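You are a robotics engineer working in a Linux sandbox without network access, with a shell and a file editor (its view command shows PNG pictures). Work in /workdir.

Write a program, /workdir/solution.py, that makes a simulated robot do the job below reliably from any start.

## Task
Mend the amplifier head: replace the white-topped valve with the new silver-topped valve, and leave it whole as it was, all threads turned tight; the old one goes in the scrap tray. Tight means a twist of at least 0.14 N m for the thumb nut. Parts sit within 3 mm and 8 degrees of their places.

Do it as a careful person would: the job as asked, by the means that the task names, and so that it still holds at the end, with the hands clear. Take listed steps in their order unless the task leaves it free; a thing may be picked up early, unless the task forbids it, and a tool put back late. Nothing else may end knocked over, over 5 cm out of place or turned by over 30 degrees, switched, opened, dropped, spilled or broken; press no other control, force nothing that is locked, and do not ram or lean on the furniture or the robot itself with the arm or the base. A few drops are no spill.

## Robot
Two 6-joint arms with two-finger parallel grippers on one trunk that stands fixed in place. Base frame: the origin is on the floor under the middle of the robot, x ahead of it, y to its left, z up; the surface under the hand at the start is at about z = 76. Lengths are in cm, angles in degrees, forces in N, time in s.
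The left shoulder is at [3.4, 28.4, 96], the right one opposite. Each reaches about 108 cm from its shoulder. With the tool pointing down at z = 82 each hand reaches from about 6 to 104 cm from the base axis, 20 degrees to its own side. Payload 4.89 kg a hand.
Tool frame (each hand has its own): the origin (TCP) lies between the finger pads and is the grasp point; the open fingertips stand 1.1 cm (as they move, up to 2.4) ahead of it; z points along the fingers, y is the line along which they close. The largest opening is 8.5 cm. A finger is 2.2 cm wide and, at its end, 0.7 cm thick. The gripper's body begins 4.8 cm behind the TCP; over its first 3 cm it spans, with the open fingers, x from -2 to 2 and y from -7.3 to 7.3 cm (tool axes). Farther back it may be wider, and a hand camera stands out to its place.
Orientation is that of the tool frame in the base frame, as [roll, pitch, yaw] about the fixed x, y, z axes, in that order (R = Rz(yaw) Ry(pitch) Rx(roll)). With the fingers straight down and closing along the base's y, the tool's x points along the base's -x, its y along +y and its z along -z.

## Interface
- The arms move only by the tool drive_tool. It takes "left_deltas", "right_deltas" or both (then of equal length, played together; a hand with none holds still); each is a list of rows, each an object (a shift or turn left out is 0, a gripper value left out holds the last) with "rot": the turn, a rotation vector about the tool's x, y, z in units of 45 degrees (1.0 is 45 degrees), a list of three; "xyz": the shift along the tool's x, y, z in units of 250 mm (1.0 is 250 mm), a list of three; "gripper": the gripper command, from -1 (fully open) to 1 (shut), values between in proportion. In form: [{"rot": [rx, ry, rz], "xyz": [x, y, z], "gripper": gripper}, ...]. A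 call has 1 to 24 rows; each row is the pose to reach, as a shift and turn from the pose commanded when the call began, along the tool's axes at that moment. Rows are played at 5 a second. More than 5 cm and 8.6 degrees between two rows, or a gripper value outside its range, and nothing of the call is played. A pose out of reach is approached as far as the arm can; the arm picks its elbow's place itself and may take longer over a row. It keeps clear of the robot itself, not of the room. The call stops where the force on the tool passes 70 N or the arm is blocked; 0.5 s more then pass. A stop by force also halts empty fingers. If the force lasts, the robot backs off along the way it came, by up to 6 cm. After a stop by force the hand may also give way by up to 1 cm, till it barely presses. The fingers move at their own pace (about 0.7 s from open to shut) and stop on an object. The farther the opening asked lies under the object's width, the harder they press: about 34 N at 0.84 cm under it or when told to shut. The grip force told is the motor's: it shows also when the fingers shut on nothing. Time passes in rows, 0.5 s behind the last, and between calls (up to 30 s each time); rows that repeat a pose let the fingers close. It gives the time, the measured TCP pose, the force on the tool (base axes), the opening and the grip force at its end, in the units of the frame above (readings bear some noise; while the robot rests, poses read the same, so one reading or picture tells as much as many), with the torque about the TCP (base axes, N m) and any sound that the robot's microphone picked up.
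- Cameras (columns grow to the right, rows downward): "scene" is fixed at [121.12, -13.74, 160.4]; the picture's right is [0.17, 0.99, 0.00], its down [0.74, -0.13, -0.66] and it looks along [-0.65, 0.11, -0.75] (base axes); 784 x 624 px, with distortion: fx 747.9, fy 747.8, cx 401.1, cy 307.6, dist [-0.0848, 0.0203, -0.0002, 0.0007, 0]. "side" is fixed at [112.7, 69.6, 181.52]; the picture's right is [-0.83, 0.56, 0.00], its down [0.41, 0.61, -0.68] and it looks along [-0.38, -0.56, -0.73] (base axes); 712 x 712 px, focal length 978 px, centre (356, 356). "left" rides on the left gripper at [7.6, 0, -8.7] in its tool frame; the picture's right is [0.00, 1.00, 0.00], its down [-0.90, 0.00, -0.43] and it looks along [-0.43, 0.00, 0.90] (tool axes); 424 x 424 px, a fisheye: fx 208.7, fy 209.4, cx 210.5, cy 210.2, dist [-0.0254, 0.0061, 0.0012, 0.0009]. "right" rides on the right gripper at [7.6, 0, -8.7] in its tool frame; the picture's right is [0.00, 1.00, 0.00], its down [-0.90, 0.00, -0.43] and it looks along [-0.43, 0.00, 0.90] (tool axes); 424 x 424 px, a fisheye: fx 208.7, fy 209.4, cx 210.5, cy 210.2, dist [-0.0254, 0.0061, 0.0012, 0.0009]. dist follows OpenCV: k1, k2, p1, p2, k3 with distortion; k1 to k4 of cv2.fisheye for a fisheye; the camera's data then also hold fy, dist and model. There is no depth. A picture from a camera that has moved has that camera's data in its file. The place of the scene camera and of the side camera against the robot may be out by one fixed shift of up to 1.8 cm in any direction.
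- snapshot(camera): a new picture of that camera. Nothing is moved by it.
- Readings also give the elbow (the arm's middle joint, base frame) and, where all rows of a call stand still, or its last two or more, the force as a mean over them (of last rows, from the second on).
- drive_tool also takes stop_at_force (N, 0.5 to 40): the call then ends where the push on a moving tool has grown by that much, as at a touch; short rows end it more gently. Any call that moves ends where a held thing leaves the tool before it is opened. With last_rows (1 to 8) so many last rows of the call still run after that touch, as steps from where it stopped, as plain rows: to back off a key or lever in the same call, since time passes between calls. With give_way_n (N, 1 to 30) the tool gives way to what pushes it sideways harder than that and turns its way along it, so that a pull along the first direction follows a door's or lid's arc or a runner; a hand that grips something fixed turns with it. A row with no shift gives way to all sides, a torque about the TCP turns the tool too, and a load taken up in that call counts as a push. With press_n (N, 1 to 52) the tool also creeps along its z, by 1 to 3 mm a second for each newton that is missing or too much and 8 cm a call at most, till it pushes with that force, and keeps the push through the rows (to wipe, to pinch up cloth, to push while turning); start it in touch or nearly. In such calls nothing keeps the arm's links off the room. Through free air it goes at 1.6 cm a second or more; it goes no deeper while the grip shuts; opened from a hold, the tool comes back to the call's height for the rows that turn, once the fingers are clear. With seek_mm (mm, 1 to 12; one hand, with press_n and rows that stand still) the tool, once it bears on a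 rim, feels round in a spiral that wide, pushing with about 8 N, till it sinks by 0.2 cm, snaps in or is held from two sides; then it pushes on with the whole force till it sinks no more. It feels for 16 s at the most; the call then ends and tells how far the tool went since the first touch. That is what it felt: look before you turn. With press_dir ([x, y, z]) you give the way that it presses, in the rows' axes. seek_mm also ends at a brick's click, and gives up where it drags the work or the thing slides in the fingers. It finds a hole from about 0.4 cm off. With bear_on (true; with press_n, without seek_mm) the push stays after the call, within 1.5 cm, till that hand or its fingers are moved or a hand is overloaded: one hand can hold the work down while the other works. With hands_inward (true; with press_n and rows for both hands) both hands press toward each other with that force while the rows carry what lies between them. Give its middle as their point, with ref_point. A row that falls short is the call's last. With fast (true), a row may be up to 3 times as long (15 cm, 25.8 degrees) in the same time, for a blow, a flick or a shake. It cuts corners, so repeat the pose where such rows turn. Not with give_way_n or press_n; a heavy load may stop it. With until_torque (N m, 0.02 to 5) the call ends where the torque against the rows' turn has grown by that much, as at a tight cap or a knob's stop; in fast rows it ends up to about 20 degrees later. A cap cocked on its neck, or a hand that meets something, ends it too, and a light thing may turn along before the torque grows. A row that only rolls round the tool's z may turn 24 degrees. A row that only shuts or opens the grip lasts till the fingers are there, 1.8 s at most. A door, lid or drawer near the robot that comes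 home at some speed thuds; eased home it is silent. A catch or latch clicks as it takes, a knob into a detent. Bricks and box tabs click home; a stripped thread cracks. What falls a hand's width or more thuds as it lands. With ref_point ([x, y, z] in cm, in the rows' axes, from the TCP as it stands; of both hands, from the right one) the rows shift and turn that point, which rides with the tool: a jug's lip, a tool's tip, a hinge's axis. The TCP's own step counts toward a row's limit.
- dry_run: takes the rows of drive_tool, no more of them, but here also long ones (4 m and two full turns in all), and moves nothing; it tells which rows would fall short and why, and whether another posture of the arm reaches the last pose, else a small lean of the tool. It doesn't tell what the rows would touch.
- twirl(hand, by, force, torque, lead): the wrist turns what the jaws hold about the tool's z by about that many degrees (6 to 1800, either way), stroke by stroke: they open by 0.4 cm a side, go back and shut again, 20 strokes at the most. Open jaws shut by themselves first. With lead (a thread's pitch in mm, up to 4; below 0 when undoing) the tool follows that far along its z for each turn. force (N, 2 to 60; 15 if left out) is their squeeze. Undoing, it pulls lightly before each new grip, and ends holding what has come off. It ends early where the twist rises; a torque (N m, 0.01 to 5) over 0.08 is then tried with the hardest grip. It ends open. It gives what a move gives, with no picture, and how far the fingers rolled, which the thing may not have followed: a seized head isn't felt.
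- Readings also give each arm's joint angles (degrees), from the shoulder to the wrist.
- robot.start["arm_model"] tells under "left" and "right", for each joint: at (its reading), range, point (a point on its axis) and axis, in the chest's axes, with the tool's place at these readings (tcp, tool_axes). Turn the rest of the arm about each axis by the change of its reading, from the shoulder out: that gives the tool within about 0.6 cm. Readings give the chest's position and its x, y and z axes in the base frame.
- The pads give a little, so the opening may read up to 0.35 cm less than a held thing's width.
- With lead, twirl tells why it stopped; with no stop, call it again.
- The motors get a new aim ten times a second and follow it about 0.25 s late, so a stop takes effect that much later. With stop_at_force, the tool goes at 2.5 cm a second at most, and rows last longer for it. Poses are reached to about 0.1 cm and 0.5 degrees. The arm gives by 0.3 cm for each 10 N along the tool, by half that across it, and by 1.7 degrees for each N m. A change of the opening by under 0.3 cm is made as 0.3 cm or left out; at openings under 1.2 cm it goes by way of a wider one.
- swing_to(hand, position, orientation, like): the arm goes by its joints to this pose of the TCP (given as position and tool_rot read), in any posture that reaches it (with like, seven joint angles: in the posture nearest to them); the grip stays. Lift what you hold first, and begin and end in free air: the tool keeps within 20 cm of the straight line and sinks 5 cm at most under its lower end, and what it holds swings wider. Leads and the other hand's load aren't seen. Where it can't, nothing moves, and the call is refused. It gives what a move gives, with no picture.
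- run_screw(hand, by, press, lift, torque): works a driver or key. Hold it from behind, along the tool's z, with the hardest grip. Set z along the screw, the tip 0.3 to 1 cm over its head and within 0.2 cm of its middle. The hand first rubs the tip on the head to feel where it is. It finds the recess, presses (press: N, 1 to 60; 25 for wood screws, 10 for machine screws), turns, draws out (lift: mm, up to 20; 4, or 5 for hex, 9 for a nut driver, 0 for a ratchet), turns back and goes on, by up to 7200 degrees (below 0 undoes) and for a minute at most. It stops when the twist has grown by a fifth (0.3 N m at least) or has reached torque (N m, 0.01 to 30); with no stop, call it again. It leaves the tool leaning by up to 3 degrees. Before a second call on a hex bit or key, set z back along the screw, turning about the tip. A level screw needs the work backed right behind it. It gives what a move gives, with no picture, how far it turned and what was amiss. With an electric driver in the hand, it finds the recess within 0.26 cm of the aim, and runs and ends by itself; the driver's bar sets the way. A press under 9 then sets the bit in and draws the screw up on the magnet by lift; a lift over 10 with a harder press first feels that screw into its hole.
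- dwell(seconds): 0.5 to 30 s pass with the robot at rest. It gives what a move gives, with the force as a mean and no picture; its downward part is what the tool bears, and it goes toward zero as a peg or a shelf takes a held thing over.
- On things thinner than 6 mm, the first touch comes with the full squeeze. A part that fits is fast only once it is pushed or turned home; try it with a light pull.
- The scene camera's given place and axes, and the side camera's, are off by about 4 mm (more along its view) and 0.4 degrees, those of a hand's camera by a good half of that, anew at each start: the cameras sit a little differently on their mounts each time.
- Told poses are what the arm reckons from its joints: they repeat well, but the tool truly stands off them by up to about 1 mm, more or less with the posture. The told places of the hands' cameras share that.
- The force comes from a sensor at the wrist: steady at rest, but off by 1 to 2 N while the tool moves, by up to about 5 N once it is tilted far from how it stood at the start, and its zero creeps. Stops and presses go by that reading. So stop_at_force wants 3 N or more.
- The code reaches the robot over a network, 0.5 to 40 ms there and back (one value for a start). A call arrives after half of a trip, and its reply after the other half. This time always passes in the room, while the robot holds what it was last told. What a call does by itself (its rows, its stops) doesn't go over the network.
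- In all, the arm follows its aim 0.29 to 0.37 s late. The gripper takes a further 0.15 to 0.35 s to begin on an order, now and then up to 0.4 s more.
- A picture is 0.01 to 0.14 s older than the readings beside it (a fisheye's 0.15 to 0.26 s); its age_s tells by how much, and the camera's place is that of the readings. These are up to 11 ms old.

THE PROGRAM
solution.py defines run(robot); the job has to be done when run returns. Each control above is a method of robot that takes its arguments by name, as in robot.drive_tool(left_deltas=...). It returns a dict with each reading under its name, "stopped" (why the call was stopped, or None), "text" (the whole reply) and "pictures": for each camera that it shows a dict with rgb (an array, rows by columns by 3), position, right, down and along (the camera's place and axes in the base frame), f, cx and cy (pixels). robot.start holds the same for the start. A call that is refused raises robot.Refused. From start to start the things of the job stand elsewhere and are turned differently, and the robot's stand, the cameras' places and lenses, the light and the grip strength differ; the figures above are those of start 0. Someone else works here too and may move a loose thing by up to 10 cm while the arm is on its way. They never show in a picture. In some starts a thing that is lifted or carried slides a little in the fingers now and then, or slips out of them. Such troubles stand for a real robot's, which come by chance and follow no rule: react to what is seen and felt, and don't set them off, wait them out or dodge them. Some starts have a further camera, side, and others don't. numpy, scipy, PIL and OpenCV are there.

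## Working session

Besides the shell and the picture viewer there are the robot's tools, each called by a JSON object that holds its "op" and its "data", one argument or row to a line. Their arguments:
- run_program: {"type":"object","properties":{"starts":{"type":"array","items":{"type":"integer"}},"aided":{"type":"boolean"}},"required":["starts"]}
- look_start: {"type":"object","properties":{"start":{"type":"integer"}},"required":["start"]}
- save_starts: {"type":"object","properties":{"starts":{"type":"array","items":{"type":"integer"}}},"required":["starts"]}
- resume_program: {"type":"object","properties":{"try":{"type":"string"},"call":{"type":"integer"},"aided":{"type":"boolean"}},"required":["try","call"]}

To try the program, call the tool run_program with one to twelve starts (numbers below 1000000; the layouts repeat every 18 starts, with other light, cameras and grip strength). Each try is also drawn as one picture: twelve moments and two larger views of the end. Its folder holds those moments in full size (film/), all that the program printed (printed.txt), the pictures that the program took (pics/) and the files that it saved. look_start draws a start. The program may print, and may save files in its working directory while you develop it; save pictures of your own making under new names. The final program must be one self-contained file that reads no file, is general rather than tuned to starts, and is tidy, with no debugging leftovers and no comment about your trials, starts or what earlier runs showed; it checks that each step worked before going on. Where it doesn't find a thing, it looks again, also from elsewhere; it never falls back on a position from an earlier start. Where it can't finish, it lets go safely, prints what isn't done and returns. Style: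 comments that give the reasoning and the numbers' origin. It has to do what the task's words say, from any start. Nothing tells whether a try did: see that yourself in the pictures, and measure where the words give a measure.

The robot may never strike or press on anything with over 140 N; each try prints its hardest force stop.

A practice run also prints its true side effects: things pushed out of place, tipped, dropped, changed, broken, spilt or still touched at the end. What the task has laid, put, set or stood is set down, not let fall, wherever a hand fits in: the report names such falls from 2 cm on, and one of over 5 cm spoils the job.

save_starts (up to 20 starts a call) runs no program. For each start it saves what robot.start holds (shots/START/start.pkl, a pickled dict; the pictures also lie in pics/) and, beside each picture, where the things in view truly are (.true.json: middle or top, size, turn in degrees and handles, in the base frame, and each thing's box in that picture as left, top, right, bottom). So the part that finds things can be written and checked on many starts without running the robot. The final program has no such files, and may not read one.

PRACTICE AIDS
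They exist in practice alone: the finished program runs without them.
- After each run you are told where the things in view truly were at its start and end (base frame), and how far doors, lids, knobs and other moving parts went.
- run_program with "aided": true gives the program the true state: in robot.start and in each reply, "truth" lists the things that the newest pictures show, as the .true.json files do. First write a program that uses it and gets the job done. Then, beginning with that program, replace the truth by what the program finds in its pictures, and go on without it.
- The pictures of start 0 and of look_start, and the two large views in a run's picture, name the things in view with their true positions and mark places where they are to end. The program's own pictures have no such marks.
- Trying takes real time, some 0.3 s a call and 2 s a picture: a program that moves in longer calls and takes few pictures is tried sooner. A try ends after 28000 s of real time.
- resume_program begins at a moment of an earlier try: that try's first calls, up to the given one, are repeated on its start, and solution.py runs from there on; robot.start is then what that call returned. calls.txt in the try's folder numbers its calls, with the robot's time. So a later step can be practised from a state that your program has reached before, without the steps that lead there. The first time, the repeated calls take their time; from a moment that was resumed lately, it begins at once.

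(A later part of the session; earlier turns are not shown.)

{"op": "run_program", "data": {
  "starts": [177,178,179,180,181,182,183,184,185,186,187,188]
}}

```text
start 177: the program ran to its end; ended at 2844 s after 1252 calls; force stops 0; side effects: none; picture: runs/076_start177/film.png
truly, at the start (base frame, cm): valve cage middle [73.5, -5.0, 85.0], turned -90.0 degrees; silver-topped valve middle [73.5, -2.8, 84.2], turned -90.0 degrees; silver-topped valve middle [68.9, 18.4, 77.5], turned 158.0 degrees; thumb nut middle [73.5, 0.4, 89.5], turned -90.0 degrees; thumb nut middle [73.5, -10.4, 89.5], turned -90.0 degrees; white-topped valve middle [73.5, -7.2, 84.2], turned -90.0 degrees; scrap top [73.4, -30.2, 76.4], turned -91.0 degrees; scrap tray middle [73.4, -30.2, 77.4], turned -91.0 degrees; valve holder middle [74.7, 21.6, 77.0], turned -83.0 degrees
truly, at the end (base frame, cm): valve cage middle [85.9, 4.5, 80.0], turned -90.0 degrees; silver-topped valve middle [73.5, -2.8, 84.2], turned -90.0 degrees; silver-topped valve middle [68.9, 18.4, 77.5], turned 158.0 degrees; thumb nut middle [74.8, 5.2, 86.7], turned -25.0 degrees; thumb nut middle [74.8, -15.2, 85.7], turned -157.0 degrees; white-topped valve middle [82.9, -7.9, 80.0], turned -105.0 degrees; scrap top [73.4, -30.2, 76.4], turned -91.0 degrees; scrap tray middle [73.4, -30.2, 77.4], turned -91.0 degrees
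Stopped because the old valve could not be put in its place. Not done: put the old valve in the scrap tray; push the new valve home; put the cage on; tighten the left nut; tighten the right nut.

start 178: the program ran to its end; ended at 1104 s after 447 calls; force stops 0; side effects: none; picture: runs/076_start178/film.png
truly, at the start (base frame, cm): valve cage middle [73.5, -5.0, 85.0], turned -90.0 degrees; silver-topped valve middle [73.5, -2.8, 84.2], turned -90.0 degrees; silver-topped valve middle [63.8, 13.2, 77.5], turned -135.0 degrees; thumb nut middle [73.5, 0.4, 89.5], turned -90.0 degrees; thumb nut middle [73.5, -10.4, 89.5], turned -90.0 degrees; white-topped valve middle [73.5, -7.2, 84.2], turned -90.0 degrees; scrap top [66.1, -31.6, 76.4], turned -120.0 degrees; scrap tray middle [66.1, -31.6, 77.4], turned -120.0 degrees
truly, at the end (base frame, cm): valve cage middle [73.5, -5.1, 85.0], turned -90.0 degrees; silver-topped valve middle [73.5, -2.8, 84.2], turned -90.0 degrees; silver-topped valve middle [73.5, -7.2, 84.2], turned 135.0 degrees; thumb nut middle [73.5, 0.4, 89.5], turned -64.0 degrees; thumb nut middle [73.5, -10.4, 89.5], turned -126.0 degrees; white-topped valve middle [65.2, -31.6, 77.9], turned 155.0 degrees; scrap top [66.1, -31.6, 76.4], turned -120.0 degrees; scrap tray middle [66.1, -31.6, 77.4], turned -120.0 degrees
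Done: the new valve is home, the old one is in the tray, and both nuts are tight.

start 179: the program ran to its end; ended at 1042 s after 414 calls; force stops 0; side effects: none; picture: runs/076_start179/film.png
truly, at the start (base frame, cm): valve cage middle [63.5, -5.0, 85.0], turned -90.0 degrees; silver-topped valve middle [63.5, -2.8, 84.2], turned -90.0 degrees; silver-topped valve middle [63.2, 25.4, 77.6], turned -51.0 degrees; thumb nut middle [63.5, 0.4, 89.5], turned -90.0 degrees; thumb nut middle [63.5, -10.4, 89.5], turned -90.0 degrees; white-topped valve middle [63.5, -7.2, 84.2], turned -90.0 degrees; scrap top [66.3, -33.7, 76.4], turned -77.0 degrees; scrap tray middle [66.3, -33.7, 77.4], turned -77.0 degrees; amp head middle [62.8, -5.0, 83.1], turned -90.0 degrees; cross screwdriver middle [80.0, -31.0, 77.5], turned -82.0 degrees; flat screwdriver middle [85.5, -31.0, 77.5], turned -86.0 degrees; sanding block middle [82.0, -8.0, 77.3], turned -20.0 degrees
truly, at the end (base frame, cm): valve cage middle [63.5, -5.0, 85.0], turned -90.0 degrees; silver-topped valve middle [63.5, -2.8, 84.2], turned -90.0 degrees; silver-topped valve middle [63.5, -7.2, 84.2], turned -80.0 degrees; thumb nut middle [63.5, 0.4, 89.5], turned -97.0 degrees; thumb nut middle [63.5, -10.4, 89.5], turned -109.0 degrees; white-topped valve middle [66.2, -34.4, 78.0], turned -154.0 degrees; scrap top [66.3, -33.7, 76.4], turned -77.0 degrees; scrap tray middle [66.3, -33.7, 77.4], turned -77.0 degrees
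Done: the new valve is home, the old one is in the tray, and both nuts are tight.

start 180: the program ran to its end; ended at 1115 s after 449 calls; force stops 0; side effects: none; picture: runs/076_start180/film.png
truly, at the start (base frame, cm): valve cage middle [73.5, 0.0, 85.0], turned -90.0 degrees; silver-topped valve middle [73.5, 2.2, 84.2], turned -90.0 degrees; silver-topped valve middle [75.7, 27.7, 77.5], turned -65.0 degrees; thumb nut middle [73.5, 5.4, 89.5], turned -90.0 degrees; thumb nut middle [73.5, -5.4, 89.5], turned -90.0 degrees; white-topped valve middle [73.5, -2.2, 84.2], turned -90.0 degrees; scrap top [73.6, -27.0, 76.4], turned -98.0 degrees; scrap tray middle [73.6, -27.0, 77.4], turned -98.0 degrees; amp head middle [72.8, 0.0, 83.1], turned -90.0 degrees; valve holder middle [74.7, 22.4, 77.0], turned -80.0 degrees
truly, at the end (base frame, cm): valve cage middle [73.5, 0.0, 85.0], turned -90.0 degrees; silver-topped valve middle [73.5, 2.2, 84.2], turned -90.0 degrees; silver-topped valve middle [73.5, -2.2, 84.2], turned -66.0 degrees; thumb nut middle [73.5, 5.4, 89.5], turned -51.0 degrees; thumb nut middle [73.5, -5.4, 89.5], turned -114.0 degrees; white-topped valve middle [73.6, -27.4, 78.0], turned -122.0 degrees; scrap top [73.6, -27.0, 76.4], turned -98.0 degrees
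Done: the new valve is home, the old one is in the tray, and both nuts are tight.

start 181: the program ran to its end; ended at 570 s after 243 calls; force stops 0; side effects: none; picture: runs/076_start181/film.png
truly, at the start (base frame, cm): valve cage middle [83.5, 5.0, 85.0], turned -90.0 degrees; silver-topped valve middle [83.5, 7.2, 84.2], turned -90.0 degrees; silver-topped valve middle [70.3, 24.6, 77.6], turned -163.0 degrees; thumb nut middle [83.5, 10.4, 89.5], turned -90.0 degrees; thumb nut middle [83.5, -0.4, 89.5], turned -90.0 degrees; white-topped valve middle [83.5, 2.8, 84.2], turned -90.0 degrees; scrap top [83.7, -19.8, 76.4], turned -55.0 degrees
truly, at the end (base frame, cm): valve cage middle [121.3, 21.1, 79.2], turned -104.0 degrees; silver-topped valve middle [83.5, 7.2, 84.2], turned -90.0 degrees; silver-topped valve middle [70.3, 24.6, 77.6], turned -163.0 degrees; thumb nut middle [84.8, 15.3, 86.7], turned -112.0 degrees; thumb nut middle [84.9, -5.2, 85.7], turned -37.0 degrees; white-topped valve middle [83.5, 2.8, 84.2], turned -90.0 degrees; scrap top [83.7, -19.8, 76.4], turned -55.0 degrees
Stopped because the cage lies where the fingers do not fit. Not done: take the cage off; put the old valve in the scrap tray; push the new valve home; put the cage on; tighten the left nut; tighten the right nut.

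start 182: the program ran to its end; ended at 1078 s after 442 calls; force stops 0; side effects: none; picture: runs/076_start182/film.png
truly, at the start (base frame, cm): valve cage middle [78.5, -5.0, 85.0], turned -90.0 degrees; silver-topped valve middle [78.5, -2.8, 84.2], turned -90.0 degrees; silver-topped valve middle [73.7, 17.5, 77.5], turned -52.0 degrees; thumb nut middle [78.5, 0.4, 89.5], turned -90.0 degrees; thumb nut middle [78.5, -10.4, 89.5], turned -90.0 degrees; white-topped valve middle [78.5, -7.2, 84.2], turned -90.0 degrees; scrap top [79.1, -32.6, 76.4], turned -128.0 degrees; valve holder middle [67.4, 20.8, 77.0], turned -76.0 degrees
truly, at the end (base frame, cm): valve cage middle [78.5, -5.1, 85.0], turned -90.0 degrees; silver-topped valve middle [78.5, -2.8, 84.2], turned -90.0 degrees; silver-topped valve middle [78.5, -7.2, 84.2], turned 167.0 degrees; thumb nut middle [78.5, 0.4, 89.5], turned -137.0 degrees; thumb nut middle [78.5, -10.4, 89.5], turned -65.0 degrees; white-topped valve middle [79.5, -33.4, 77.9], turned -34.0 degrees; scrap top [79.1, -32.6, 76.4], turned -128.0 degrees
Done: the new valve is home, the old one is in the tray, and both nuts are tight.

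start 183: the program ran to its end; ended at 1065 s after 414 calls; force stops 0; side effects: none; picture: runs/076_start183/film.png
truly, at the start (base frame, cm): valve cage middle [68.5, -5.0, 85.0], turned -90.0 degrees; silver-topped valve middle [68.5, -2.8, 84.2], turned -90.0 degrees; silver-topped valve middle [69.5, 27.1, 77.6], turned 137.0 degrees; thumb nut middle [68.5, 0.4, 89.5], turned -90.0 degrees; thumb nut middle [68.5, -10.4, 89.5], turned -90.0 degrees; white-topped valve middle [68.5, -7.2, 84.2], turned -90.0 degrees; scrap top [71.0, -32.5, 76.4], turned -73.0 degrees; valve holder middle [69.0, 18.5, 77.0], turned -90.0 degrees; amp head middle [67.8, -5.0, 83.1], turned -90.0 degrees; scrap tray middle [71.0, -32.5, 77.4], turned -73.0 degrees; cross screwdriver middle [85.0, -31.0, 77.5], turned -82.0 degrees
truly, at the end (base frame, cm): valve cage middle [68.5, -5.0, 85.0], turned -90.0 degrees; silver-topped valve middle [68.5, -2.8, 84.2], turned -90.0 degrees; silver-topped valve middle [68.5, -7.2, 84.2], turned -4.0 degrees; thumb nut middle [68.5, 0.4, 89.5], turned -66.0 degrees; thumb nut middle [68.5, -10.4, 89.5], turned -120.0 degrees; white-topped valve middle [72.0, -32.7, 77.9], turned 8.0 degrees; scrap top [71.0, -32.5, 76.4], turned -73.0 degrees; scrap tray middle [71.0, -32.5, 77.4], turned -73.0 degrees
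Done: the new valve is home, the old one is in the tray, and both nuts are tight.

start 184: the program ran to its end; ended at 1129 s after 461 calls; force stops 0; side effects: none; picture: runs/076_start184/film.png
truly, at the start (base frame, cm): valve cage middle [53.5, 0.0, 85.0], turned -90.0 degrees; silver-topped valve middle [53.5, 2.2, 84.2], turned -90.0 degrees; silver-topped valve middle [58.0, 30.4, 77.6], turned -127.0 degrees; thumb nut middle [53.5, 5.4, 89.5], turned -90.0 degrees; thumb nut middle [53.5, -5.4, 89.5], turned -90.0 degrees; white-topped valve middle [53.5, -2.2, 84.2], turned -90.0 degrees; scrap top [48.2, -28.1, 76.4], turned -63.0 degrees; cross screwdriver middle [70.0, -26.0, 77.5], turned -82.0 degrees; flat screwdriver middle [75.5, -26.0, 77.5], turned -86.0 degrees; valve holder middle [54.0, 23.5, 77.0], turned -90.0 degrees; scrap tray middle [48.2, -28.1, 77.4], turned -63.0 degrees; amp head middle [52.8, 0.0, 83.1], turned -90.0 degrees; sanding block middle [72.0, -3.0, 77.3], turned -20.0 degrees; pliers middle [83.8, -28.0, 76.8], turned 85.0 degrees; brass control plate middle [86.0, -10.0, 76.1], turned -70.0 degrees; buffing compound bar middle [92.5, -21.0, 77.1], turned -96.0 degrees
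truly, at the end (base frame, cm): valve cage middle [53.5, -0.1, 85.0], turned -90.0 degrees; silver-topped valve middle [53.5, 2.2, 84.2], turned -90.0 degrees; silver-topped valve middle [53.5, -2.2, 84.2], turned 41.0 degrees; thumb nut middle [53.5, 5.4, 89.5], turned -50.0 degrees; thumb nut middle [53.5, -5.4, 89.5], turned -100.0 degrees; white-topped valve middle [48.0, -28.4, 78.0], turned -128.0 degrees; scrap top [48.2, -28.1, 76.4], turned -63.0 degrees; scrap tray middle [48.2, -28.1, 77.4], turned -63.0 degrees; valve holder middle [54.0, 23.5, 77.0], turned -90.0 degrees; guitar pick middle [68.1, 60.8, 76.1], turned 60.0 degrees; buffing cloth middle [75.3, 37.8, 76.3], its own corners [[64.6, 47.4, 76.3], [65.4, 27.8, 76.3], [85.3, 28.5, 76.3], [84.5, 48.2, 76.3]], 100% lying open; cross screwdriver middle [70.0, -26.0, 77.5], turned -82.0 degrees
Done: the new valve is home, the old one is in the tray, and both nuts are tight.

start 185: the program ran to its end; ended at 1922 s after 796 calls; force stops 0; side effects: none; picture: runs/076_start185/film.png
truly, at the start (base frame, cm): valve cage middle [73.5, 0.0, 85.0], turned -90.0 degrees; silver-topped valve middle [73.5, 2.2, 84.2], turned -90.0 degrees; silver-topped valve middle [74.0, 32.5, 77.5], turned -36.0 degrees; thumb nut middle [73.5, 5.4, 89.5], turned -90.0 degrees; thumb nut middle [73.5, -5.4, 89.5], turned -90.0 degrees; white-topped valve middle [73.5, -2.2, 84.2], turned -90.0 degrees; scrap top [66.3, -24.6, 76.4], turned -115.0 degrees; scrap tray middle [66.3, -24.6, 77.4], turned -115.0 degrees; valve holder middle [74.0, 23.5, 77.0], turned -90.0 degrees; amp head middle [72.8, 0.0, 83.1], turned -90.0 degrees
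truly, at the end (base frame, cm): valve cage middle [73.5, -0.1, 85.0], turned -90.0 degrees; silver-topped valve middle [73.5, 2.2, 84.2], turned -79.0 degrees; silver-topped valve middle [73.5, -2.2, 84.2], turned -43.0 degrees; thumb nut middle [73.5, 5.4, 89.5], turned -67.0 degrees; thumb nut middle [74.5, -4.8, 82.0], turned -86.0 degrees; white-topped valve middle [66.4, -24.8, 77.9], turned -63.0 degrees; scrap top [66.3, -24.6, 76.4], turned -115.0 degrees; scrap tray middle [66.3, -24.6, 77.4], turned -115.0 degrees
truly, parts that move: polisher switch turns from -24 (shut) to 24 (open) degrees: -24 at the start, -24 to -24 on the way, -24 at the end
Stopped because the right nut is not to be found. Not done: tighten the right nut.

start 186: the program ran to its end; ended at 1017 s after 429 calls; force stops 0; side effects: none; picture: runs/076_start186/film.png
truly, at the start (base frame, cm): valve cage middle [63.5, 0.0, 85.0], turned -90.0 degrees; silver-topped valve middle [63.5, 2.2, 84.2], turned -90.0 degrees; silver-topped valve middle [70.0, 29.0, 77.6], turned -145.0 degrees; thumb nut middle [63.5, 5.4, 89.5], turned -90.0 degrees; thumb nut middle [63.5, -5.4, 89.5], turned -90.0 degrees; white-topped valve middle [63.5, -2.2, 84.2], turned -90.0 degrees; scrap top [55.8, -26.4, 76.4], turned -74.0 degrees; valve holder middle [64.0, 23.5, 77.0], turned -90.0 degrees; scrap tray middle [55.8, -26.4, 77.4], turned -74.0 degrees; amp head middle [62.8, 0.0, 83.1], turned -90.0 degrees
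truly, at the end (base frame, cm): valve cage middle [63.5, -0.1, 85.0], turned -91.0 degrees; silver-topped valve middle [63.5, 2.2, 84.2], turned -90.0 degrees; silver-topped valve middle [63.5, -2.2, 84.2], turned 176.0 degrees; thumb nut middle [63.5, 5.4, 89.5], turned -144.0 degrees; thumb nut middle [63.5, -5.4, 89.5], turned 173.0 degrees; white-topped valve middle [55.5, -26.0, 78.0], turned 42.0 degrees; scrap top [55.8, -26.4, 76.4], turned -74.0 degrees; scrap tray middle [55.8, -26.4, 77.4], turned -74.0 degrees; valve holder middle [64.0, 23.5, 77.0], turned -90.0 degrees
Done: the new valve is home, the old one is in the tray, and both nuts are tight.

start 187: the program ran to its end; ended at 1025 s after 430 calls; force stops 0; side effects: none; picture: runs/076_start187/film.png
truly, at the start (base frame, cm): valve cage middle [63.5, 0.0, 85.0], turned -90.0 degrees; silver-topped valve middle [63.5, 2.2, 84.2], turned -90.0 degrees; silver-topped valve middle [53.4, 23.0, 77.5], turned 172.0 degrees; thumb nut middle [63.5, 5.4, 89.5], turned -90.0 degrees; thumb nut middle [63.5, -5.4, 89.5], turned -90.0 degrees; white-topped valve middle [63.5, -2.2, 84.2], turned -90.0 degrees; scrap top [69.6, -28.9, 76.4], turned -87.0 degrees; scrap tray middle [69.6, -28.9, 77.4], turned -87.0 degrees; cross screwdriver middle [80.0, -26.0, 77.5], turned -82.0 degrees; amp head middle [62.8, 0.0, 83.1], turned -90.0 degrees; flat screwdriver middle [85.5, -26.0, 77.5], turned -86.0 degrees
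truly, at the end (base frame, cm): valve cage middle [63.5, -0.1, 85.0], turned -90.0 degrees; silver-topped valve middle [63.5, 2.2, 84.2], turned -90.0 degrees; silver-topped valve middle [63.5, -2.2, 84.2], turned 170.0 degrees; thumb nut middle [63.5, 5.4, 89.5], turned -153.0 degrees; thumb nut middle [63.5, -5.4, 89.5], turned -92.0 degrees; white-topped valve middle [70.6, -29.3, 77.9], turned -5.0 degrees; scrap top [69.6, -28.9, 76.4], turned -87.0 degrees; valve holder middle [59.8, 26.5, 77.0], turned -95.0 degrees; scrap tray middle [69.6, -28.9, 77.4], turned -87.0 degrees
Done: the new valve is home, the old one is in the tray, and both nuts are tight.

start 188: the program ran to its end; ended at 1057 s after 424 calls; force stops 0; side effects: none; picture: runs/076_start188/film.png
truly, at the start (base frame, cm): valve cage middle [78.5, -5.0, 85.0], turned -90.0 degrees; silver-topped valve middle [78.5, -2.8, 84.2], turned -90.0 degrees; silver-topped valve middle [70.6, 14.4, 77.6], turned 157.0 degrees; thumb nut middle [78.5, 0.4, 89.5], turned -90.0 degrees; thumb nut middle [78.5, -10.4, 89.5], turned -90.0 degrees; white-topped valve middle [78.5, -7.2, 84.2], turned -90.0 degrees; scrap top [77.0, -31.3, 76.4], turned -71.0 degrees; valve holder middle [79.0, 18.5, 77.0], turned -90.0 degrees
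truly, at the end (base frame, cm): valve cage middle [78.5, -5.0, 85.0], turned -90.0 degrees; silver-topped valve middle [78.5, -2.8, 84.2], turned -90.0 degrees; silver-topped valve middle [78.5, -7.2, 84.2], turned -39.0 degrees; thumb nut middle [78.5, 0.4, 89.5], turned -142.0 degrees; thumb nut middle [78.5, -10.4, 89.5], turned 157.0 degrees; white-topped valve middle [76.4, -32.0, 77.9], turned -158.0 degrees; scrap top [77.0, -31.3, 76.4], turned -71.0 degrees
Done: the new valve is home, the old one is in the tray, and both nuts are tight.
```

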